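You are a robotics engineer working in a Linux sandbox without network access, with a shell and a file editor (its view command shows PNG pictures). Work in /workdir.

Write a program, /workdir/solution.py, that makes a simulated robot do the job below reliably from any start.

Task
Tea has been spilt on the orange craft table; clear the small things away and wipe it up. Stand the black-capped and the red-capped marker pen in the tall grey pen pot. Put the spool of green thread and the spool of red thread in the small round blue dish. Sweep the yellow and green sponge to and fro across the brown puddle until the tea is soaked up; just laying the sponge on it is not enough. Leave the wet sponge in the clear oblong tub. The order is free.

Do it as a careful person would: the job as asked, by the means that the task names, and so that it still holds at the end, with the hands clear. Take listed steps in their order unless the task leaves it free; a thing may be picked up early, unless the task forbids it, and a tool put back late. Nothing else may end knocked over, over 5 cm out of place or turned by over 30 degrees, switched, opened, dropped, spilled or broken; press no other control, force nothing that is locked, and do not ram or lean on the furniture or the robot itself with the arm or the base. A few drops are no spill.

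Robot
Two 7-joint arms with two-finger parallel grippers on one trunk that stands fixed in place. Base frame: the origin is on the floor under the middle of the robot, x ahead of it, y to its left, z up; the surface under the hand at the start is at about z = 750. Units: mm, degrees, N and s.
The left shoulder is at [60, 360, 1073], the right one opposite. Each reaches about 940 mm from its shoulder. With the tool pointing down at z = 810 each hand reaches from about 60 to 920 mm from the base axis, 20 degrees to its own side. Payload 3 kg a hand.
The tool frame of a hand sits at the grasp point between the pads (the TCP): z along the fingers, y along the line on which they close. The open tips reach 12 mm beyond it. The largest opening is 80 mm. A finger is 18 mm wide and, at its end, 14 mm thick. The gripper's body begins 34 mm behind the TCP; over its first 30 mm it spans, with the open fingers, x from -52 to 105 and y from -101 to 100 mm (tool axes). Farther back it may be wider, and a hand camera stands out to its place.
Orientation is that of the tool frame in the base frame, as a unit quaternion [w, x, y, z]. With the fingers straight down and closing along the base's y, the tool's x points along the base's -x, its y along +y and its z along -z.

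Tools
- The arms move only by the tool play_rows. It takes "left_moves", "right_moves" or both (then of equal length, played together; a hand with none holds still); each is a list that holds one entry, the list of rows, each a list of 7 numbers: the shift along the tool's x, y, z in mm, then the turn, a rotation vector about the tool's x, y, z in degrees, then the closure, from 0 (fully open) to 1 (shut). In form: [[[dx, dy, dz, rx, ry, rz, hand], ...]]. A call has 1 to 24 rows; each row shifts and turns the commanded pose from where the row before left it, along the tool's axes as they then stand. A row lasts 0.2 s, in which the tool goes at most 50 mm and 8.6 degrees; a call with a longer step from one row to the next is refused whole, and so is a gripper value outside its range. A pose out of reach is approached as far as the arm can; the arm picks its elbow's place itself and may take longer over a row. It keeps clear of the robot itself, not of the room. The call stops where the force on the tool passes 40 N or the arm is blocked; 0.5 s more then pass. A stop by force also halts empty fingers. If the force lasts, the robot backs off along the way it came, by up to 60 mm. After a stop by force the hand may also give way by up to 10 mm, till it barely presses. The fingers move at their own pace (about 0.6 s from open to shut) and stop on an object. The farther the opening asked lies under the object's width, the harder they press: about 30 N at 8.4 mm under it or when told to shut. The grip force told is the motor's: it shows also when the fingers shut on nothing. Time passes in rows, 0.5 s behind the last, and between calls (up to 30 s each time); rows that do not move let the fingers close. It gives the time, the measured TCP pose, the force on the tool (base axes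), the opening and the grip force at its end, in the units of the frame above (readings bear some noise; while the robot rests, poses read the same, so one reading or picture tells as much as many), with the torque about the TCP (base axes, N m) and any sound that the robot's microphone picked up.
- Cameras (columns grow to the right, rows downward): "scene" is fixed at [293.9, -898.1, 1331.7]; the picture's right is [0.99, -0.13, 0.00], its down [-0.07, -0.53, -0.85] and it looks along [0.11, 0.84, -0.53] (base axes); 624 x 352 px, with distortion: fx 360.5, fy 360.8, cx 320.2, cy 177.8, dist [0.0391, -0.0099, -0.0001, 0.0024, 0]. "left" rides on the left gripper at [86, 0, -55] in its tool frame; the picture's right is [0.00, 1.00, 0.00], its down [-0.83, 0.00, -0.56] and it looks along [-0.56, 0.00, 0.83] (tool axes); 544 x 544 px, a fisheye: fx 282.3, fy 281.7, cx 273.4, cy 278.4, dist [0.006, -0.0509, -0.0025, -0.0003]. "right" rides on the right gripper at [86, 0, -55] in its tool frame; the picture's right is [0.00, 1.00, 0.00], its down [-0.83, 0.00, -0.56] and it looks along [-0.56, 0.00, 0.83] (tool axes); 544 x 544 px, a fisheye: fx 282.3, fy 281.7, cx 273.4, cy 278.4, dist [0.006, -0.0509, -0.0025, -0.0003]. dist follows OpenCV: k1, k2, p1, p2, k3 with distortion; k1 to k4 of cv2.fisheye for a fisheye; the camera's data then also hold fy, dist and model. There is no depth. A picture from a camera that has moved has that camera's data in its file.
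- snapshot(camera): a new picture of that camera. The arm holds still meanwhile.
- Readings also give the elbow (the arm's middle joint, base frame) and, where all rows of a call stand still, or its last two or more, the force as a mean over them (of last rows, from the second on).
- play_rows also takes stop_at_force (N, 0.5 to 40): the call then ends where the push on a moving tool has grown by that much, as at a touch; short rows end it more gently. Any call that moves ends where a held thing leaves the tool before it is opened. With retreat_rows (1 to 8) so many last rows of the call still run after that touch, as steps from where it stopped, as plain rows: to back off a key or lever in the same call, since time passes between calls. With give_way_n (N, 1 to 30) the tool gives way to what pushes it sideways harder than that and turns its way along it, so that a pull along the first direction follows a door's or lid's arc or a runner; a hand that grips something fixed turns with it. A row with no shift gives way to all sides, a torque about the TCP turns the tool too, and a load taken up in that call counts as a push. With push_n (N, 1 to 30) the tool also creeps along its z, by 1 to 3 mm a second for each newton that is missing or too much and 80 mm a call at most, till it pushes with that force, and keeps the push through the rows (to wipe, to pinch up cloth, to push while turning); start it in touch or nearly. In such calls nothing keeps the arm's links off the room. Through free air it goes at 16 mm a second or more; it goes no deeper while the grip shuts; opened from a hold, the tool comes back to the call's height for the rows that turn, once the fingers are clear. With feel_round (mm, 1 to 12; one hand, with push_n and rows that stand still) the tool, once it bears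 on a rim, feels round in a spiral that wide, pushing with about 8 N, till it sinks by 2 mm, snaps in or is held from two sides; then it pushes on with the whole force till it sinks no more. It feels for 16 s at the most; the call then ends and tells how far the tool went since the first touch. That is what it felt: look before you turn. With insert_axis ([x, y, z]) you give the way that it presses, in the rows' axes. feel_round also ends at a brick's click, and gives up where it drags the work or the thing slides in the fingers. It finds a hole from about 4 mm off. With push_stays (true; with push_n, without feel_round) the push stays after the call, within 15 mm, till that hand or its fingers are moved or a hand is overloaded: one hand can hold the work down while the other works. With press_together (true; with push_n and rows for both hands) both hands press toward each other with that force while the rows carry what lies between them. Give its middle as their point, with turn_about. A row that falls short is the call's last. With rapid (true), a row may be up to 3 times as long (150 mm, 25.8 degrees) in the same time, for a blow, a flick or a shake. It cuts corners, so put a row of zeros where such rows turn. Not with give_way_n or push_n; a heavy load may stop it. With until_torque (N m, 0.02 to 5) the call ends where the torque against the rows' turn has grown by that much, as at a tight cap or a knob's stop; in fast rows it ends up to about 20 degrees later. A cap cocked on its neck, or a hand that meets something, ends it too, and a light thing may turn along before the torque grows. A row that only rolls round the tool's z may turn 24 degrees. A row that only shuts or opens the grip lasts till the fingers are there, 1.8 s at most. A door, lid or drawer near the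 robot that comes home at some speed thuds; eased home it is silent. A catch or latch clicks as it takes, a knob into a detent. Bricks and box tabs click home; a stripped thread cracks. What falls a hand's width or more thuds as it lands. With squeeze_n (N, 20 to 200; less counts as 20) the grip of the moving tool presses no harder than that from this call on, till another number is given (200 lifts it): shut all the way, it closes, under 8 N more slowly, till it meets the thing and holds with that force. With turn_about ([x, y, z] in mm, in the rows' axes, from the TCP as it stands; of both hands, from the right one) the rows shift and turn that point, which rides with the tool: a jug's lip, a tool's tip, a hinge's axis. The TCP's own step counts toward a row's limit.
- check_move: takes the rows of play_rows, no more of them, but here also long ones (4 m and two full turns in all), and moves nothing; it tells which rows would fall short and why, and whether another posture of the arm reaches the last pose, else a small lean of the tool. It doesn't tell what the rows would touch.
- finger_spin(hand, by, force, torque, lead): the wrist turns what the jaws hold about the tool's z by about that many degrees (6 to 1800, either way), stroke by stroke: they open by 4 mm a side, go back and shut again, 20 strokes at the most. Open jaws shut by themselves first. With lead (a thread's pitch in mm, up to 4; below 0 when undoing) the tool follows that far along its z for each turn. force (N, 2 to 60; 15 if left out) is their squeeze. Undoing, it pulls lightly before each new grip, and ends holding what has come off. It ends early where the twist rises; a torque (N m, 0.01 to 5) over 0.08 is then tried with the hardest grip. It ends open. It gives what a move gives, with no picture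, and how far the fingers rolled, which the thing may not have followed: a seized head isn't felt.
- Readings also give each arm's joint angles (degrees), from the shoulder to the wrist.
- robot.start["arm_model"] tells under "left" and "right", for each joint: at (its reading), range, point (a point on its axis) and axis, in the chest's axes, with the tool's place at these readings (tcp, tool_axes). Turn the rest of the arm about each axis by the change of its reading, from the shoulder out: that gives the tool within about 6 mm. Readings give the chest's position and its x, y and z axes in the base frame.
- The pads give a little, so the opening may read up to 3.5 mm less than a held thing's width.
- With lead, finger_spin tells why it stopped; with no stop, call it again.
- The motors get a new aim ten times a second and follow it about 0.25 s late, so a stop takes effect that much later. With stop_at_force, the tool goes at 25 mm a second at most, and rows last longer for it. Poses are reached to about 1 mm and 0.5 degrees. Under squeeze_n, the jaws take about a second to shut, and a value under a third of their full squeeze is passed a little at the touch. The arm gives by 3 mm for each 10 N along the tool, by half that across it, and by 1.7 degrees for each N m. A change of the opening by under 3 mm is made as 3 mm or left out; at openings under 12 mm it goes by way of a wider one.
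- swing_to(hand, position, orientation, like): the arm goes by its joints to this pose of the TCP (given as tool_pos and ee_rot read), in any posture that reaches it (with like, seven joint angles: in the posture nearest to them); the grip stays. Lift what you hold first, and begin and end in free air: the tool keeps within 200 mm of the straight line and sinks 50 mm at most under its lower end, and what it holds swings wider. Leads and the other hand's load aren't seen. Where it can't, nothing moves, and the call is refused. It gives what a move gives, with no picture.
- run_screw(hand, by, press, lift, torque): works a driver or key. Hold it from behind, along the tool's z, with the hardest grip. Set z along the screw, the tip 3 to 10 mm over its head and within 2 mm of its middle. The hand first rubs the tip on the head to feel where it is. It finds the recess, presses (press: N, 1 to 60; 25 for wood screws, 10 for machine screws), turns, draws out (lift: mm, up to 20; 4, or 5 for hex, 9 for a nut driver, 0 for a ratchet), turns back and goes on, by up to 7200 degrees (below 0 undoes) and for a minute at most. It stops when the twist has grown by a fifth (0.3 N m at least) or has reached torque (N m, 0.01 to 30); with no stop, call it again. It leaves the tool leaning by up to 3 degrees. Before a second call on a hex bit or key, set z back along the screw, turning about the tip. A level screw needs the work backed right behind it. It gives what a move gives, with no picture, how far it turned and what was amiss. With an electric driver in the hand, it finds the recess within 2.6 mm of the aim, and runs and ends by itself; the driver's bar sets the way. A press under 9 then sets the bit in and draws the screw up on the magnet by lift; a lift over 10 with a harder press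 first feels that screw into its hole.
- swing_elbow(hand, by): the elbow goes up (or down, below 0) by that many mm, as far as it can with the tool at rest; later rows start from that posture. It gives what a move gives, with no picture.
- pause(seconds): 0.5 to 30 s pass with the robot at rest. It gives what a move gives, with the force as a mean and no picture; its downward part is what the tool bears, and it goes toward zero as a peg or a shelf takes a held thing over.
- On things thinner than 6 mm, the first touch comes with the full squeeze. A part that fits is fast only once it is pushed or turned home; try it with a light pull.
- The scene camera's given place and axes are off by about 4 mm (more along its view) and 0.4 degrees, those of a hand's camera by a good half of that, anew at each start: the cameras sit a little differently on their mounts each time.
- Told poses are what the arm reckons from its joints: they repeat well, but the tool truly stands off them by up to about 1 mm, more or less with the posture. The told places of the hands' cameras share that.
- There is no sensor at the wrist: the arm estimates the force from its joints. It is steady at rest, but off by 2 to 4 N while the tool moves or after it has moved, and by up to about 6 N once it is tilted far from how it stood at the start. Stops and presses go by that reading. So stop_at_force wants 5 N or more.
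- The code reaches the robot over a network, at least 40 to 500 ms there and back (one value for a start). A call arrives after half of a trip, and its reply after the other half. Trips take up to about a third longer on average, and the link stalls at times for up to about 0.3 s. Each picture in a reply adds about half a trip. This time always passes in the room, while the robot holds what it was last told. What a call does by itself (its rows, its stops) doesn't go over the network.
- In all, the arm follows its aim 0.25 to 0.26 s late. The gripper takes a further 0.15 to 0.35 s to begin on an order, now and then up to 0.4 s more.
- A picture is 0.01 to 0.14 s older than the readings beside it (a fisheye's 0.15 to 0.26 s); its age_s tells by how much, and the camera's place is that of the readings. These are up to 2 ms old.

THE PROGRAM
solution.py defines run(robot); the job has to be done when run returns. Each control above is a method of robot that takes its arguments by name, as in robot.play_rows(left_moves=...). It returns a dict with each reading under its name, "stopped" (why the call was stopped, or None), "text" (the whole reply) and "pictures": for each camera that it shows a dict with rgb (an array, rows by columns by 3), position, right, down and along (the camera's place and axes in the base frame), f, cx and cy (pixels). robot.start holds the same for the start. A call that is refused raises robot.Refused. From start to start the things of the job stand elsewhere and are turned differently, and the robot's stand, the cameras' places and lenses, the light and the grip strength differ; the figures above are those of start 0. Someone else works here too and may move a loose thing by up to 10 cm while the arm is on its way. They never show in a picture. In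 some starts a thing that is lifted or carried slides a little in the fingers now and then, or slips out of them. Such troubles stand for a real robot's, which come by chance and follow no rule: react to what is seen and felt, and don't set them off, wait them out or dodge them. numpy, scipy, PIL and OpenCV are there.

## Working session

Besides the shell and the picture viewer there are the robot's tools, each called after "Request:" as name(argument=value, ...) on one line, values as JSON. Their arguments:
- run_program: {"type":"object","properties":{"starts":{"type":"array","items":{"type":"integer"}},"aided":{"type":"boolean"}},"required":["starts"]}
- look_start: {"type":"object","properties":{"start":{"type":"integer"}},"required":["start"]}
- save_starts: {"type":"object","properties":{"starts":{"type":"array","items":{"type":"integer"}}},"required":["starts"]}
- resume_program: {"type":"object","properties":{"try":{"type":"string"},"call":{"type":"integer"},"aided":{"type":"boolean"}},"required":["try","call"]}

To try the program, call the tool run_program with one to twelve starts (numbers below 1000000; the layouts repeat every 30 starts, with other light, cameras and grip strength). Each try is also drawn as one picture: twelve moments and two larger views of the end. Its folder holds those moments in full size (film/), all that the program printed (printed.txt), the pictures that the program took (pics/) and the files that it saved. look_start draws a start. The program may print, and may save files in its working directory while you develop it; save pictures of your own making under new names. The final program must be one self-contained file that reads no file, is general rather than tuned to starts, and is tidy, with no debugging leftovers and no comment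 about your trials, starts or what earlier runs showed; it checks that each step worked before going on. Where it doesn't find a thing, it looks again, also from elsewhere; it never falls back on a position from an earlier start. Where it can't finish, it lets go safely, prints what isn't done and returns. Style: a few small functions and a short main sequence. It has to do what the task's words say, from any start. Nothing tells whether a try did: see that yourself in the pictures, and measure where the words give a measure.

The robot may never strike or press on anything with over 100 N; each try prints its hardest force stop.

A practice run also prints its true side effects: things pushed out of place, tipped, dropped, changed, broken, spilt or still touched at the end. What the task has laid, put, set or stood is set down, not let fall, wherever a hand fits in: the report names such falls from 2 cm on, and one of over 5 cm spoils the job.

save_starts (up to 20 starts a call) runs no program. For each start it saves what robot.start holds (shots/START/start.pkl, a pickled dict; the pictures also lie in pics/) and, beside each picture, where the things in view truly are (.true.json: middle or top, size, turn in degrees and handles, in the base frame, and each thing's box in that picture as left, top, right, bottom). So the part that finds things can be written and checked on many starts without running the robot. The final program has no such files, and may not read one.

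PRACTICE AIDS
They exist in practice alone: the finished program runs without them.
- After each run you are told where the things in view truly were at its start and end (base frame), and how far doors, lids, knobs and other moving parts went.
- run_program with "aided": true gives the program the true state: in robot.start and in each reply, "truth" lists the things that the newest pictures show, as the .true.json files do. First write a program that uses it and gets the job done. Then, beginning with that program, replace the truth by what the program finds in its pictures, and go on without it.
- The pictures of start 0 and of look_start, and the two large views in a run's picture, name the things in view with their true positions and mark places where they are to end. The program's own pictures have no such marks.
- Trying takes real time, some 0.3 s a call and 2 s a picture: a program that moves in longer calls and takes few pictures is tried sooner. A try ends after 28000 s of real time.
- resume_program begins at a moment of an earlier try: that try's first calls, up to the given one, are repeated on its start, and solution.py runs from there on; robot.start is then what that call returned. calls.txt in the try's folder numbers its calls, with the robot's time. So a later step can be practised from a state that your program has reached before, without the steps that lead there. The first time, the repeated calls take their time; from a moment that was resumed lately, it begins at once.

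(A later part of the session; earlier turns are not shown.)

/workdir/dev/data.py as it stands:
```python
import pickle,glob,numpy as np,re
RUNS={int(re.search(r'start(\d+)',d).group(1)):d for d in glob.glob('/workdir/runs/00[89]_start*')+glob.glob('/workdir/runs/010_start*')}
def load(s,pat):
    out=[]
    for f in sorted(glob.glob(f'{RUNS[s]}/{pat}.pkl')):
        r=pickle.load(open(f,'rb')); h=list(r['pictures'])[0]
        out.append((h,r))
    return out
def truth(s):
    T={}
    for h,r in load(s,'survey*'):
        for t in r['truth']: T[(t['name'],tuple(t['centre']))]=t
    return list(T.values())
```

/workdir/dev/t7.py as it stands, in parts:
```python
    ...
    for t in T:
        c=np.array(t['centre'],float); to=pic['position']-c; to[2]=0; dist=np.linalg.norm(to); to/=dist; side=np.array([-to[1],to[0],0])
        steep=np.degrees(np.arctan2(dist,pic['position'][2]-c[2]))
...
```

View /workdir/view/m.png

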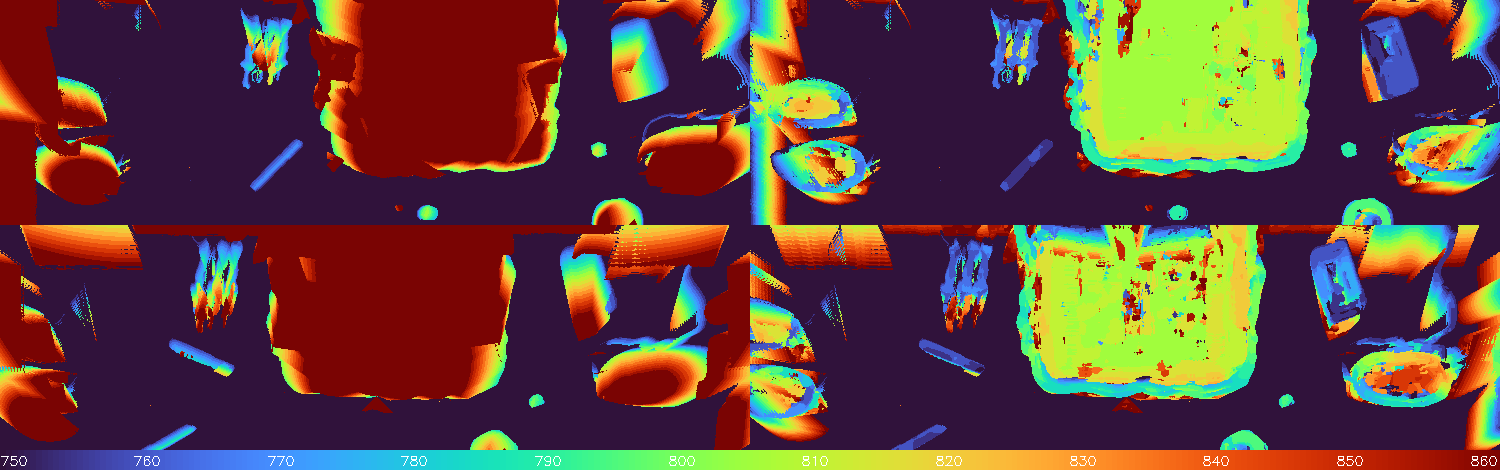

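```bash
cd /workdir; mkdir -p src; cat > src/a_base.py <<'E'
"""Clear the pens and spools off the craft table, wipe up the tea and leave the sponge in the tub.

Units are mm and degrees; poses are 4x4 matrices in the robot's base frame.
"""
from collections import namedtuple
from itertools import product

import cv2
import numpy as np
from scipy.optimize import minimize
from scipy.spatial.transform import Rotation

TABLE = 750.0
SIDE = {"left": 1, "right": -1}
OTHER = {"left": "right", "right": "left"}
UP = np.array([0.0, 0.0, 1.0])


# ---------------------------------------------------------------- geometry

def shift(x=0.0, y=0.0, z=0.0):
    pose = np.eye(4)
    pose[:3, 3] = x, y, z
    return pose


def turn(x=0.0, y=0.0, z=0.0):
    """The turn by a rotation vector."""
    pose = np.eye(4)
    pose[:3, :3] = Rotation.from_rotvec([x, y, z], degrees=True).as_matrix()
    return pose


def turned(pose, rotation):
    """The pose turned where it is, about the base's axes."""
    result = rotation @ pose
    result[:3, 3] = pose[:3, 3]
    return result


def apply(pose, points):
    return points @ pose[:3, :3].T + pose[:3, 3]


def unit(vectors):
    return vectors / (np.linalg.norm(vectors, axis=-1, keepdims=True) + 1e-9)


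def gap(a, b):
    """The level distance between two poses."""
    return np.linalg.norm(a[:2, 3] - b[:2, 3])


def ramp(value, zero, one):
    return np.clip((value - zero) / (one - zero), 0, 1)


def ring(radius, z, length=0.0, width=0.0):
    """A level circle or, with a length and a width, a rectangle with corners of that radius."""
    angle = np.radians(np.arange(5, 360, 10))
    x, y = np.cos(angle), np.sin(angle)
    return np.c_[radius * x + np.sign(x) * max(length / 2 - radius, 0),
                 radius * y + np.sign(y) * max(width / 2 - radius, 0), np.full(len(x), z)]


def stack(*rings):
    return np.vstack(rings)


def rod(radius, low, high):
    return stack(ring(radius, low), ring(radius, high))


DOWN = turn(y=180)
LYING = turn(y=90)


# ---------------------------------------------------------------- the things

# parts: convex bodies (colour, corner points); rests: the ways in which the thing can lie on a level surface;
# half and rounding: the box round it; period: the turn about the vertical after which each rest looks the same.
Model = namedtuple("Model", "parts rests half rounding")


def pen_model(cap):
    parts = [("white", rod(8.5, -58, 21.5)), (cap, rod(9, 21.5, 67.5))]
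    return Model(parts, [(shift(z=9) @ LYING, 360)], (9, 9, 67.5), 9)


def spool_model(thread, flange):
    parts = [(thread, rod(12, -18, 18)), (flange, rod(14, 18, 21.5)), (flange, rod(14, -21.5, -18))]
    return Model(parts, [(shift(z=21.5), 0), (shift(z=14) @ LYING, 180)], (14, 14, 21.5), 10)


MODELS = {
    "pot": Model([("grey", ring(38, -46)), ("veil", rod(40, -49, 49))], [(shift(z=49), 0)], (40, 40, 49), 0),
    "dish": Model([("grey", ring(42, 23)), ("blue", stack(ring(41, -23), ring(44.5, 22)))],
                  [(shift(z=23), 0)], (44.5, 44.5, 23), 0),
    "tub": Model([("veil", stack(ring(16, -30, 144, 74), ring(21, 30, 162, 90)))],
                 [(shift(z=30.5), 180)], (81, 45, 30.5), 0),
    "sponge": Model([("green", stack(ring(7, 9, 96, 64), ring(7, 16, 96, 64))),
                     ("yellow", stack(ring(7, -16, 96, 64), ring(7, 9, 96, 64)))],
                    [(shift(z=16), 180), (shift(z=16) @ turn(x=180), 180)], (48, 32, 16), 5),
    "black pen": pen_model("black"),
    "red pen": pen_model("red"),
    "green spool": spool_model("green", "tan"),
    "red spool": spool_model("red", "white"),
}
E
cat > src/b_see.py <<'E'


# ---------------------------------------------------------------- seeing

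def colour_maps(rgb):
    """How much each pixel has of each colour, from 0 to 1, judged against the table's own orange."""
    light = cv2.GaussianBlur(rgb.astype(np.float32), (0, 0), 0.7) + 4
    sample = np.log(light[20:340:3, ::3].reshape(-1, 3))
    red_green, green_blue = sample[:, 0] - sample[:, 1], sample[:, 1] - sample[:, 2]
    orange = (abs(red_green - 0.55) < 0.2) & (green_blue > 0.45) & (sample[:, 0] > 4.2)
    table = np.median(sample[orange], axis=0) if orange.sum() > 200 else np.log([187, 111, 59])
    r, g, b = np.moveaxis(np.log(light) - table.astype(np.float32), 2, 0)
    rg, gb = r - g, g - b
    pale = -(rg + gb) / 1.2
    neutral = ramp(abs(gb - rg + 0.15), 0.42, 0.24) * ramp(pale, 1.45, 1.25)
    return {
        "table": ramp(np.hypot(rg - 0.04, gb - 0.06), 0.32, 0.2) * ramp(r, -1.3, -1.0),
        "white": neutral * ramp(pale, 0.55, 0.85) * ramp(g, 0.1, 0.45),
        "grey": neutral * ramp(pale, 0.6, 0.9) * ramp(r, -1.3, -0.9),
        "veil": neutral * ramp(pale, 0.12, 0.45) * ramp(r, -1.1, -0.75),
        "black": neutral * ramp(pale, 0.3, 0.7) * ramp(r, -0.4, -0.8),
        "tan": ramp(np.hypot(rg + 0.31, gb + 0.33), 0.3, 0.14) * ramp(g, -0.2, 0.1) * ramp(gb - rg, -0.2, -0.1),
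        "red": ramp(rg - gb, 0.4, 0.8) * ramp(rg, -0.1, 0.1),
        "green": ramp(gb - rg, 0.2, 0.5) * ramp(-rg, 0.5, 0.75),
        "yellow": ramp(gb - rg, 0.2, 0.45) * ramp(-rg, 0.8, 0.6) * ramp(gb, -0.15, 0.0),
        "blue": ramp(-gb, 0.72, 0.92),
        "tint": r - b,
        "light": r,
    }


def outline(points, eye, level):
    """The outline of a convex body as seen from the eye, cast on a level plane, as a polygon."""
    rays = points - eye
    cast = eye[:2] + rays[:, :2] * ((level - eye[2]) / np.minimum(rays[:, 2], -1))[:, None]
    return cv2.convexHull(cast.astype(np.float32))[:, 0].astype(float)


def rim_points(polygon, spacing):
    """Evenly spaced points along a polygon, and the outward normals there."""
    closed = np.vstack([polygon, polygon[:1]])
    edges = np.diff(closed, axis=0)
    run = np.r_[0, np.cumsum(np.linalg.norm(edges, axis=1))]
    at = np.arange(0, run[-1], spacing)
    points = np.c_[np.interp(at, run, closed[:, 0]), np.interp(at, run, closed[:, 1])]
    along = unit(edges[np.searchsorted(run, at, side="right") - 1])
    return points, np.c_[along[:, 1], -along[:, 0]]


def within(polygon, points):
    edges = np.roll(polygon, -1, axis=0) - polygon
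    normals = np.c_[edges[:, 1], -edges[:, 0]]
    return np.all(points @ normals.T <= np.sum(polygon * normals, axis=1), axis=-1)


class View:
    """One picture of a hand's fisheye camera."""

    def __init__(self, picture, tool, width, mount_error):
        self.picture = picture
        self.tool = tool
        self.eye = picture["position"] + tool[:3, :3] @ mount_error
        self.axes = np.array([picture["right"], picture["down"], picture["along"]])
        self.colours = colour_maps(picture["rgb"])
        rows, columns = np.indices(picture["rgb"].shape[:2])
        off_centre = np.hypot(columns - picture["cx"], rows - picture["cy"])
        self.colours["seen"] = (off_centre < picture["f"]).astype(np.float32)
        for box in hand_boxes(width)[:7]:
            self.hide(box)

    def pixels(self, points):
        x, y, z = np.moveaxis((points - self.eye) @ self.axes.T, -1, 0)
        radius = np.hypot(x, y) + 1e-9
        angle = np.minimum(np.arctan2(radius, z), 1.35)
        scale = angle * np.polyval([*self.picture["dist"][::-1], 1], angle ** 2) / radius
        return np.stack([x * scale * self.picture["f"] + self.picture["cx"],
                         y * scale * self.picture["fy"] + self.picture["cy"]], axis=-1).astype(np.float32)

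    def read(self, colour, pixels):
        return cv2.remap(self.colours[colour], pixels, None, cv2.INTER_LINEAR)

    def hide(self, box):
        """Mark what lies behind a box in the tool's frame as not seen."""
        points = apply(self.tool @ box.pose, BOX_GRID * (np.array(box.half) + 2))
        for cell in self.pixels(points).reshape(-1, 8, 2):
            cv2.fillConvexPoly(self.colours["seen"], cv2.convexHull(cell.round().astype(np.int32)), 0)

    def match(self, name, pose):
        """For each part of a thing: the contrast of its colour summed along its outline, and that outline's length."""
        level = pose[2, 3]
        parts = [(colour, apply(pose, points)) for colour, points in MODELS[name].parts]
        result, in_front = np.zeros((len(parts), 2)), []
        for i in np.argsort([np.linalg.norm(points.mean(axis=0) - self.eye) for _, points in parts]):
            colour, points = parts[i]
            polygon = outline(points, self.eye, level)
            rim, normals = rim_points(polygon, 2.0)
            probes = rim[:, None] + normals[:, None] * PROBES[:, None]
            pixels = self.pixels(np.dstack([probes, np.full(probes.shape[:2], level)]))
            usable = self.read("seen", pixels).min(axis=1)
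            for cover in in_front:
                usable = usable * ~within(cover, probes[:, 0])
            contrast = self.read(colour, pixels) @ -np.sign(PROBES) * 2 / len(PROBES)
            result[i] = 2 * contrast @ usable, 2 * usable.sum()
            if colour != "veil":
                in_front.append(polygon)
        return result


PROBES = np.array([-3.5, -2.0, -0.8, 0.8, 2.0, 3.5])
BOX_GRID = (np.array([np.add(cell, corner) for cell in product(range(4), repeat=3)
                      for corner in product(range(2), repeat=3)]) - 2) / 2


def likeness(views, name, pose):
    """From 0 to 1, how well the views show the thing at this pose."""
    contrast, length = sum(view.match(name, pose) for view in views).sum(axis=0)
    return contrast / (length + 25)


def is_shown(views, name, pose):
    """Whether each of the thing's colours shows where it should."""
    found = sum(view.match(name, pose) for view in views)
    colours = np.array([colour for colour, _ in MODELS[name].parts])
    sums = np.array([found[colours == colour].sum(axis=0) for colour in set(colours)])
    return likeness(views, name, pose) > 0.35 and all(sums[:, 0] > 0.2 * sums[:, 1] - 8)


def refine(views, name, vary, steps):
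    """The best pose of the family vary(*numbers), searched from zeros by the given steps."""
    simplex = np.vstack([np.zeros(len(steps)), np.diag(steps)])
    best = minimize(lambda numbers: -likeness(views, name, vary(*numbers)), simplex[0], method="Nelder-Mead",
                    options={"initial_simplex": simplex, "xatol": 0.2, "fatol": 1e-3, "maxfev": 40 * len(steps)})
    return vary(*best.x)


def level_grid(low, high, step):
    return np.dstack(np.meshgrid(np.arange(low[0], high[0], step), np.arange(low[1], high[1], step), indexing="ij"))


def plan_views(views, colour, grid, level):
    """For each view, the colour on a level grid and how well each place is seen."""
    points = np.dstack([grid, np.full(grid.shape[:2], level)])
    values, weights = [], []
    for view in views:
        pixels = view.pixels(points)
        values.append(view.read(colour, pixels))
        weights.append(view.read("seen", pixels) * (300 / np.linalg.norm(points - view.eye, axis=2)) ** 3)
    return np.array(values), np.array(weights)


def plan_map(views, colour, grid, level):
    values, weights = plan_views(views, colour, grid, level)
    return ((values * weights).sum(axis=0) / (weights.sum(axis=0) + 1e-3)).astype(np.float32)


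def stencil(points, step):
    """A filter that answers to the points' footprint against its surroundings."""
    reach = int(np.linalg.norm(points[:, :2], axis=1).max() / step) + 5
    inside = np.zeros((2 * reach + 1, 2 * reach + 1), np.uint8)
    corners = np.round((points[:, 1::-1] / step + reach) * 16).astype(np.int32)
    cv2.fillConvexPoly(inside, cv2.convexHull(corners), 1, shift=4)
    around = cv2.dilate(inside, cv2.getStructuringElement(cv2.MORPH_ELLIPSE, (7, 7))) - inside
    return (inside / inside.sum() - around / around.sum()).astype(np.float32)


def rough_poses(views, name, rest, period, low, high, count):
    """The places in a level region where the thing's colours fit best."""
    step = 3.0
    grid = level_grid(np.subtract(low, 90), np.add(high, 90), step)
    parts = MODELS[name].parts
    maps = [plan_map(views, colour, grid, apply(rest, points)[:, 2].mean()) for colour, points in parts]
    yaws = np.arange(0, max(period, 1), 10)
    scores = np.array([sum(cv2.filter2D(plan, -1, stencil(apply(turn(z=yaw) @ rest, points), step))
                           for plan, (_, points) in zip(maps, parts)) for yaw in yaws])
    score = np.where(np.all((grid >= low) & (grid <= high), axis=2), scores.max(axis=0), -1)
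    for _ in range(count):
        cell = np.unravel_index(score.argmax(), score.shape)
        if score[cell] > 0.1 * len(parts):
            yield shift(*grid[cell]) @ turn(z=yaws[scores[:, cell[0], cell[1]].argmax()]) @ rest
        score[np.linalg.norm(grid - grid[cell], axis=2) < 25] = -1


def nearest_views(views, pose, count=3):
    def rank(view):
        seen = view.read("seen", view.pixels(pose[None, None, :3, 3]))[0, 0]
        return np.linalg.norm(view.eye - pose[:3, 3]) + 1000 * (1 - seen)
    return sorted(views, key=rank)[:count]


def locate(views, name, low, high, floor=TABLE):
    """The pose of a thing that rests on a level floor within a region, or None."""
    found = []
    for rest, period in MODELS[name].rests:
        for guess in rough_poses(views, name, shift(z=floor) @ rest, period, low, high, 3):
            near = nearest_views(views, guess)
            pose = refine(near, name, lambda x, y, yaw=0: shift(x, y) @ turned(guess, turn(z=yaw)),
                          [3, 3, 4] if period else [3, 3])
            if is_shown(near, name, pose):
                found.append((likeness(near, name, pose), pose))
    return max(found, key=lambda item: item[0])[1] if found else None


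def pad_spots(view):
    """Where the two open finger pads show, as (y, z) on the plane of the fingers' near sides."""
    spots = []
    for side in (1, -1):
        grid = level_grid((28, -19), (53, 15), 0.25) * (side, 1)
        light = view.read("light", view.pixels(apply(view.tool, np.dstack([np.full(grid.shape[:2], 9), grid]))))
        pad = light < np.median(light[36:64, 56:96]) + 0.33
        labels = cv2.connectedComponents(cv2.morphologyEx(pad.astype(np.uint8), cv2.MORPH_OPEN, np.ones((9, 9))))[1]
        spots.append(grid[labels == labels[50, 76]].mean(axis=0))
    return np.array(spots)
E
cat > src/c_hand.py <<'E'


Box = namedtuple("Box", "pose half rounding")


def hand_boxes(width):
    """The fingers, the gripper's body, its camera and the flange, in the tool's frame."""
    boxes = []
    for side in (1, -1):
        boxes += [Box(shift(0, side * (width / 2 + 7), 4), (9, 7, 8), 1),
                  Box(shift(0, side * (width / 2 + 14), -11) @ turn(x=side * 33), (9.5, 5.5, 12), 1),
                  Box(shift(0, side * (width / 2 + 18), -28), (10.5, 8.5, 7), 1)]
    return boxes + [Box(shift(0, 0, -68), (27, 101, 34), 10),
                    Box(shift(-38, 0, -63), (14, 21, 19), 1),
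                    Box(shift(94, 0, -64) @ turn(y=-34), (16, 16, 16), 1),
                    Box(shift(55, 0, -80) @ turn(y=-22), (32, 7, 7), 3),
                    Box(shift(0, 0, -185), (48, 48, 85), 40)]
E
cat > dev/ev1.py <<'E'
import sys,time; sys.path.insert(0,'dev')
from data import *
exec(open('src/a_base.py').read()+open('src/c_hand.py').read()+open('src/b_see.py').read())
def toolpose(r,h):
    q=r[h+'_ee_rot']; T=shift(*r[h+'_tool_pos']); T[:3,:3]=Rotation.from_quat([*q[1:],q[0]]).as_matrix(); return T
def mk(h,r,err=np.zeros(3)): return View(r['pictures'][h],toolpose(r,h),r[h+'_width'],err)
if __name__=='__main__':
    A=[]
    for s in range(40,70):
        for h in('left','right'):
            sp=np.array([pad_spots(mk(hh,r)).ravel() for hh,r in load(s,f'survey_{h}*')])
            A.append(np.median(sp,0)); 
            if np.ptp(sp,axis=0).max()>.6: print(s,h,np.round(sp,1).tolist())
    A=np.array(A); print(A.mean(0),A.std(0))
    from PIL import Image
    ims=[]
    for s,n in ((40,'close_0'),(44,'survey_right0')):
        h,r=load(s,n)[0]; v=mk(h,r)
        ims.append((v.picture['rgb']*(0.4+.6*v.colours['seen'][...,None])).astype('u1'))
    Image.fromarray(np.hstack(ims)).save('view/m.png')
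E
python3 dev/ev1.py
```

```text
40 left [[39.6, 0.0, -41.2, -0.1], [39.7, 0.3, -41.4, 0.2], [38.5, -0.3, -41.9, 0.0]]
40 right [[40.8, -4.3, -37.5, -4.7], [40.5, -3.5, -38.0, -3.6], [40.7, -5.1, -37.8, -5.4]]
41 left [[40.0, -3.8, -41.2, -3.8], [40.7, -3.8, -40.4, -3.9], [39.8, -4.2, -40.7, -4.4]]
41 right [[39.5, -5.1, -40.3, -5.5], [38.7, -3.1, -41.4, -3.4], [39.4, -4.3, -41.1, -4.6]]
42 left [[43.3, -1.5, -37.5, -1.4], [44.8, -0.6, -35.8, -0.3], [43.3, -2.1, -37.2, -0.8]]
43 left [[42.2, 3.0, -39.2, 3.3], [41.9, 2.9, -39.4, 2.9], [42.5, 2.8, -38.6, 2.8]]
43 right [[42.6, -0.8, -40.3, -1.2], [43.2, -0.8, -39.9, -1.2], [43.3, -0.1, -40.0, -1.6]]
44 left [[38.4, -1.1, -41.3, -0.7], [38.4, -1.3, -41.5, -1.3], [37.0, -3.9, -41.5, -1.6]]
44 right [[39.6, -5.9, -40.0, -6.1], [38.5, -5.7, -40.8, -5.9], [40.1, -6.7, -39.6, -6.8]]
45 left [[40.5, -2.9, -40.0, -3.0], [40.3, -2.0, -40.1, -2.2], [40.4, -2.7, -39.5, -2.9]]
45 right [[39.2, -0.3, -39.2, -2.6], [38.9, -2.3, -38.7, -2.1], [38.5, -2.4, -39.1, -2.7]]
46 left [[40.0, -1.1, -41.3, -1.1], [40.4, -1.3, -41.2, -1.0], [40.5, -1.9, -40.9, -1.8]]
46 right [[44.9, 0.5, -41.1, 0.9], [44.4, 1.0, -41.9, 1.2], [44.7, 0.4, -41.3, 0.9]]
47 left [[38.9, 1.4, -42.3, 1.2], [39.3, 2.6, -42.4, 2.5], [39.4, 1.5, -42.1, 1.8]]
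47 right [[39.0, -2.6, -42.7, -2.3], [39.0, -1.9, -42.9, -1.7], [38.7, -3.2, -39.7, -1.5]]
48 left [[41.5, -3.9, -40.8, -3.6], [41.4, -3.1, -40.6, -3.2], [39.4, -5.2, -41.1, -4.1]]
48 right [[42.0, -0.9, -37.9, -1.9], [41.8, -1.8, -38.0, -2.1], [41.9, -2.7, -37.7, -2.5]]
49 left [[40.7, -4.6, -42.2, -4.0], [41.8, -3.8, -41.9, -3.7], [40.3, -6.1, -42.9, -4.7]]
49 right [[39.3, -1.7, -39.5, -2.6], [39.2, -2.7, -40.4, -2.9], [39.0, -3.0, -39.8, -3.3]]
50 left [[42.2, -2.9, -42.2, -2.6], [42.6, -2.1, -41.7, -1.7], [41.2, -4.6, -41.7, -3.3]]
50 right [[40.4, 1.4, -42.5, 0.9], [39.4, 1.7, -43.6, 1.4], [40.2, 0.6, -39.2, 0.4]]
51 left [[40.5, 0.7, -41.0, 0.5], [39.3, 0.3, -42.0, 0.1], [39.9, 0.1, -41.7, 0.0]]
51 right [[42.4, -4.8, -41.3, -4.8], [42.7, -5.1, -41.5, -5.1], [42.5, -4.5, -42.0, -4.3]]
52 left [[40.4, -0.5, -41.8, -0.5], [39.5, -0.4, -42.2, -0.4], [39.3, -1.0, -42.1, -0.9]]
52 right [[37.2, -3.4, -37.9, -3.6], [35.9, -3.2, -39.0, -3.5], [36.7, -3.3, -39.3, -3.8]]
53 left [[40.7, -2.1, -38.2, -1.4], [40.8, -2.7, -38.2, -1.9], [38.6, -4.3, -38.2, -2.1]]
53 right [[42.4, -3.9, -39.3, -3.5], [40.7, -3.6, -40.4, -3.2], [41.5, -4.0, -39.8, -3.9]]
54 left [[44.0, -3.4, -40.6, -3.3], [41.6, -6.1, -40.1, -3.4], [40.7, -2.6, -40.8, -4.2]]
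54 right [[40.9, -1.1, -38.7, -0.5], [40.6, -0.8, -37.2, -3.6], [41.2, -1.5, -38.2, -1.7]]
55 left [[41.9, 0.7, -39.6, 0.5], [42.1, 1.2, -39.9, 1.3], [40.9, 0.3, -39.9, 0.2]]
55 right [[38.3, -3.8, -44.7, -3.3], [38.1, -4.3, -44.7, -3.7], [38.3, -4.2, -41.0, -2.5]]
56 left [[41.0, 0.6, -39.1, 0.4], [40.7, 0.5, -40.0, 0.4], [40.2, 0.0, -40.2, 0.3]]
56 right [[40.2, -0.7, -41.2, -0.8], [42.0, -0.3, -39.9, -0.6], [41.9, -1.8, -39.5, -2.7]]
57 left [[40.2, -2.3, -43.1, -5.0], [40.1, -2.2, -42.4, -4.5], [40.0, -3.1, -45.1, -3.1]]
57 right [[40.1, -1.4, -41.3, -1.6], [39.8, -0.4, -41.4, -0.7], [40.3, -1.6, -40.6, -1.8]]
58 left [[40.3, -5.0, -40.8, -4.8], [40.2, -5.1, -40.8, -5.2], [39.7, -5.0, -40.4, -4.9]]
58 right [[44.7, -5.2, -39.9, -5.5], [44.5, -4.7, -40.4, -4.7], [44.5, -5.0, -40.6, -5.3]]
59 left [[36.4, 0.7, -39.8, 0.9], [37.0, 1.4, -39.3, 1.4], [36.7, -0.0, -39.4, 0.4]]
59 right [[42.6, -3.0, -37.9, -3.4], [41.8, -3.6, -38.3, -3.6], [41.7, -3.4, -39.2, -3.6]]
60 left [[40.6, -1.2, -37.5, -1.2], [38.3, -4.8, -37.8, -1.3], [39.4, -0.9, -37.9, -1.7]]
60 right [[40.6, -3.0, -40.9, -2.9], [41.8, -2.2, -39.9, -4.5], [41.9, -2.4, -40.3, -3.0]]
61 left [[40.4, -2.8, -37.3, -2.4], [40.7, -2.8, -36.7, -2.9], [38.7, -4.7, -37.0, -2.8]]
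62 left [[41.4, -4.9, -39.3, -4.8], [40.9, -4.3, -40.5, -4.0], [39.8, -5.9, -40.4, -5.4]]
62 right [[39.4, -4.7, -39.8, -5.1], [39.4, -4.9, -40.0, -5.3], [39.0, -5.6, -39.8, -6.3]]
63 right [[41.7, 1.7, -38.9, 1.8], [42.3, 2.1, -39.1, 2.0], [42.3, 2.0, -39.2, 1.7]]
64 left [[41.8, -4.7, -37.8, -4.8], [40.1, -6.8, -38.1, -4.6], [42.0, -5.2, -38.2, -5.6]]
64 right [[41.8, -2.5, -40.2, -1.8], [41.4, -1.7, -41.0, -1.8], [42.3, -2.8, -40.1, -2.4]]
65 left [[39.7, 2.1, -43.0, 2.3], [40.8, 3.3, -41.7, 3.3], [39.3, 2.0, -43.0, 2.4]]
65 right [[43.5, 0.9, -40.1, 0.8], [42.8, 1.3, -41.3, 1.6], [42.5, 1.2, -41.5, 1.3]]
66 left [[37.8, 0.2, -40.4, 0.7], [37.5, -3.4, -38.9, 1.6], [38.2, -0.0, -39.9, 0.6]]
66 right [[41.8, 0.9, -40.4, 1.6], [40.7, 0.6, -41.1, 0.6], [40.4, -0.4, -41.0, -1.3]]
67 left [[41.2, -5.0, -35.6, -2.2], [39.0, -5.2, -36.0, -2.2], [40.1, 1.3, -36.0, -2.4]]
67 right [[40.0, -2.1, -42.6, -2.1], [38.0, -3.6, -42.7, -1.6], [39.7, -1.3, -40.8, -2.6]]
68 left [[41.1, -4.1, -41.1, -3.7], [41.5, -4.3, -41.5, -4.0], [41.0, -3.8, -40.8, -3.5]]
68 right [[42.3, -1.2, -39.6, -1.4], [42.0, -1.4, -39.9, -1.4], [40.0, 0.3, -39.9, -1.6]]
69 left [[39.2, -1.9, -40.9, -2.0], [39.1, -1.6, -41.6, -1.5], [38.7, -2.5, -41.1, -2.2]]
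69 right [[41.5, -4.5, -38.9, -4.7], [42.1, -4.6, -38.4, -4.2], [42.1, -4.8, -38.4, -4.8]]
[ 40.741467    -2.01814739 -40.30777367  -1.9895192 ] [1.65258171 2.16734574 1.65702752 2.16364388]
```

View /workdir/view/m.png

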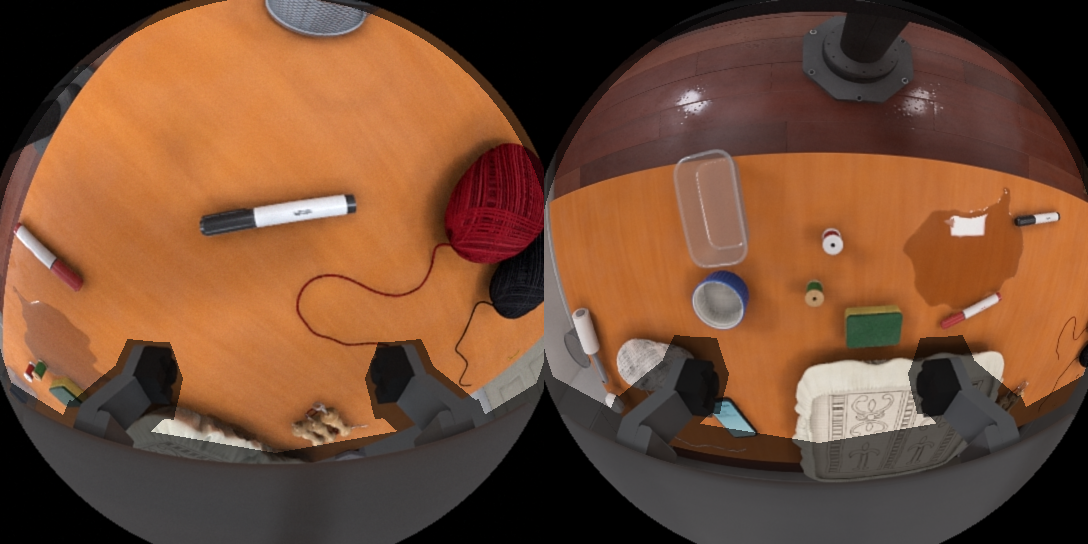

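```bash
cd /workdir && ls -la . src dev && wc -l src/* && cat src/a_base.py src/c_hand.py
```

```text
.:
total 40
drwxr-xr-x  9 agent agent 4096 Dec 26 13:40 .
drwxr-xr-x 22 root  root  4096 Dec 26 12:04 ..
drwxr-xr-x  2 agent agent 4096 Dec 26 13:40 dev
drwxr-xr-x  2 agent agent 4096 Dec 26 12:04 pics
drwxr-xr-x 37 agent agent 4096 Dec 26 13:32 runs
drwxr-xr-x 42 agent agent 4096 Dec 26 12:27 shots
-rw-r--r--  1 agent agent 2977 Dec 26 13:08 solution.py
drwxr-xr-x  2 agent agent 4096 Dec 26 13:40 src
drwxr-xr-x  3 agent agent 4096 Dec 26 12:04 start0
drwxr-xr-x  2 agent agent 4096 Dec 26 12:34 view

dev:
total 88
drwxr-xr-x 2 agent agent 4096 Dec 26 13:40 .
drwxr-xr-x 9 agent agent 4096 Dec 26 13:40 ..
-rw-r--r-- 1 agent agent 1210 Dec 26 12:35 cam0.py
-rw-r--r-- 1 agent agent  509 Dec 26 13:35 data.py
-rw-r--r-- 1 agent agent  997 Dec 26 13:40 ev1.py
-rw-r--r-- 1 agent agent  803 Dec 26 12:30 exp1.py
-rw-r--r-- 1 agent agent 1230 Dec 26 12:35 exp2.py
-rw-r--r-- 1 agent agent 1395 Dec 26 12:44 exp3.py
-rw-r--r-- 1 agent agent 1239 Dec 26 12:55 exp4.py
-rw-r--r-- 1 agent agent 1202 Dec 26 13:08 exp5.py
-rw-r--r-- 1 agent agent 1775 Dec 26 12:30 lib0.py
-rw-r--r-- 1 agent agent  666 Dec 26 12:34 mont.py
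-rw-r--r-- 1 agent agent  732 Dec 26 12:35 t1.py
-rw-r--r-- 1 agent agent  848 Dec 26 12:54 t2.py
-rw-r--r-- 1 agent agent  733 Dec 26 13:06 t3.py
-rw-r--r-- 1 agent agent  841 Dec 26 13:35 t4.py
-rw-r--r-- 1 agent agent 1365 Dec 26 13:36 t5.py
-rw-r--r-- 1 agent agent  873 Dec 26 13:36 t6.py
-rw-r--r-- 1 agent agent 2178 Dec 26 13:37 t7.py
-rw-r--r-- 1 agent agent 1980 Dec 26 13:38 t8.py
-rw-r--r-- 1 agent agent  590 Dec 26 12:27 table.py
-rw-r--r-- 1 agent agent  567 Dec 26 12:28 table2.py

src:
total 28
drwxr-xr-x 2 agent agent  4096 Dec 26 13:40 .
drwxr-xr-x 9 agent agent  4096 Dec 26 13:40 ..
-rw-r--r-- 1 agent agent  3549 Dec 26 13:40 a_base.py
-rw-r--r-- 1 agent agent 10592 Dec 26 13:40 b_see.py
-rw-r--r-- 1 agent agent   796 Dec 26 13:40 c_hand.py
  108 src/a_base.py
  212 src/b_see.py
   17 src/c_hand.py
  337 total
"""Clear the pens and spools off the craft table, wipe up the tea and leave the sponge in the tub.

Units are mm and degrees; poses are 4x4 matrices in the robot's base frame.
"""
from collections import namedtuple
from itertools import product

import cv2
import numpy as np
from scipy.optimize import minimize
from scipy.spatial.transform import Rotation

TABLE = 750.0
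SIDE = {"left": 1, "right": -1}
OTHER = {"left": "right", "right": "left"}
UP = np.array([0.0, 0.0, 1.0])


# ---------------------------------------------------------------- geometry

def shift(x=0.0, y=0.0, z=0.0):
    pose = np.eye(4)
    pose[:3, 3] = x, y, z
    return pose


def turn(x=0.0, y=0.0, z=0.0):
    """The turn by a rotation vector."""
    pose = np.eye(4)
    pose[:3, :3] = Rotation.from_rotvec([x, y, z], degrees=True).as_matrix()
    return pose


def turned(pose, rotation):
    """The pose turned where it is, about the base's axes."""
    result = rotation @ pose
    result[:3, 3] = pose[:3, 3]
    return result


def apply(pose, points):
    return points @ pose[:3, :3].T + pose[:3, 3]


def unit(vectors):
    return vectors / (np.linalg.norm(vectors, axis=-1, keepdims=True) + 1e-9)


def gap(a, b):
    """The level distance between two poses."""
    return np.linalg.norm(a[:2, 3] - b[:2, 3])


def ramp(value, zero, one):
    return np.clip((value - zero) / (one - zero), 0, 1)


def ring(radius, z, length=0.0, width=0.0):
    """A level circle or, with a length and a width, a rectangle with corners of that radius."""
    angle = np.radians(np.arange(5, 360, 10))
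    x, y = np.cos(angle), np.sin(angle)
    return np.c_[radius * x + np.sign(x) * max(length / 2 - radius, 0),
                 radius * y + np.sign(y) * max(width / 2 - radius, 0), np.full(len(x), z)]


def stack(*rings):
    return np.vstack(rings)


def rod(radius, low, high):
    return stack(ring(radius, low), ring(radius, high))


DOWN = turn(y=180)
LYING = turn(y=90)


# ---------------------------------------------------------------- the things

# parts: convex bodies (colour, corner points); rests: the ways in which the thing can lie on a level surface;
# half and rounding: the box round it; period: the turn about the vertical after which each rest looks the same.
Model = namedtuple("Model", "parts rests half rounding")


def pen_model(cap):
    parts = [("white", rod(8.5, -58, 21.5)), (cap, rod(9, 21.5, 67.5))]
    return Model(parts, [(shift(z=9) @ LYING, 360)], (9, 9, 67.5), 9)


def spool_model(thread, flange):
    parts = [(thread, rod(12, -18, 18)), (flange, rod(14, 18, 21.5)), (flange, rod(14, -21.5, -18))]
    return Model(parts, [(shift(z=21.5), 0), (shift(z=14) @ LYING, 180)], (14, 14, 21.5), 10)


MODELS = {
    "pot": Model([("grey", ring(38, -46)), ("veil", rod(40, -49, 49))], [(shift(z=49), 0)], (40, 40, 49), 0),
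    "dish": Model([("grey", ring(42, 23)), ("blue", stack(ring(41, -23), ring(44.5, 22)))],
                  [(shift(z=23), 0)], (44.5, 44.5, 23), 0),
    "tub": Model([("veil", stack(ring(16, -30, 144, 74), ring(21, 30, 162, 90)))],
                 [(shift(z=30.5), 180)], (81, 45, 30.5), 0),
    "sponge": Model([("green", stack(ring(7, 9, 96, 64), ring(7, 16, 96, 64))),
                     ("yellow", stack(ring(7, -16, 96, 64), ring(7, 9, 96, 64)))],
                    [(shift(z=16), 180), (shift(z=16) @ turn(x=180), 180)], (48, 32, 16), 5),
    "black pen": pen_model("black"),
    "red pen": pen_model("red"),
    "green spool": spool_model("green", "tan"),
    "red spool": spool_model("red", "white"),
}


Box = namedtuple("Box", "pose half rounding")


def hand_boxes(width):
    """The fingers, the gripper's body, its camera and the flange, in the tool's frame."""
    boxes = []
    for side in (1, -1):
        boxes += [Box(shift(0, side * (width / 2 + 7), 4), (9, 7, 8), 1),
                  Box(shift(0, side * (width / 2 + 14), -11) @ turn(x=side * 33), (9.5, 5.5, 12), 1),
                  Box(shift(0, side * (width / 2 + 18), -28), (10.5, 8.5, 7), 1)]
    return boxes + [Box(shift(0, 0, -68), (27, 101, 34), 10),
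                    Box(shift(-38, 0, -63), (14, 21, 19), 1),
                    Box(shift(94, 0, -64) @ turn(y=-34), (16, 16, 16), 1),
                    Box(shift(55, 0, -80) @ turn(y=-22), (32, 7, 7), 3),
                    Box(shift(0, 0, -185), (48, 48, 85), 40)]
```

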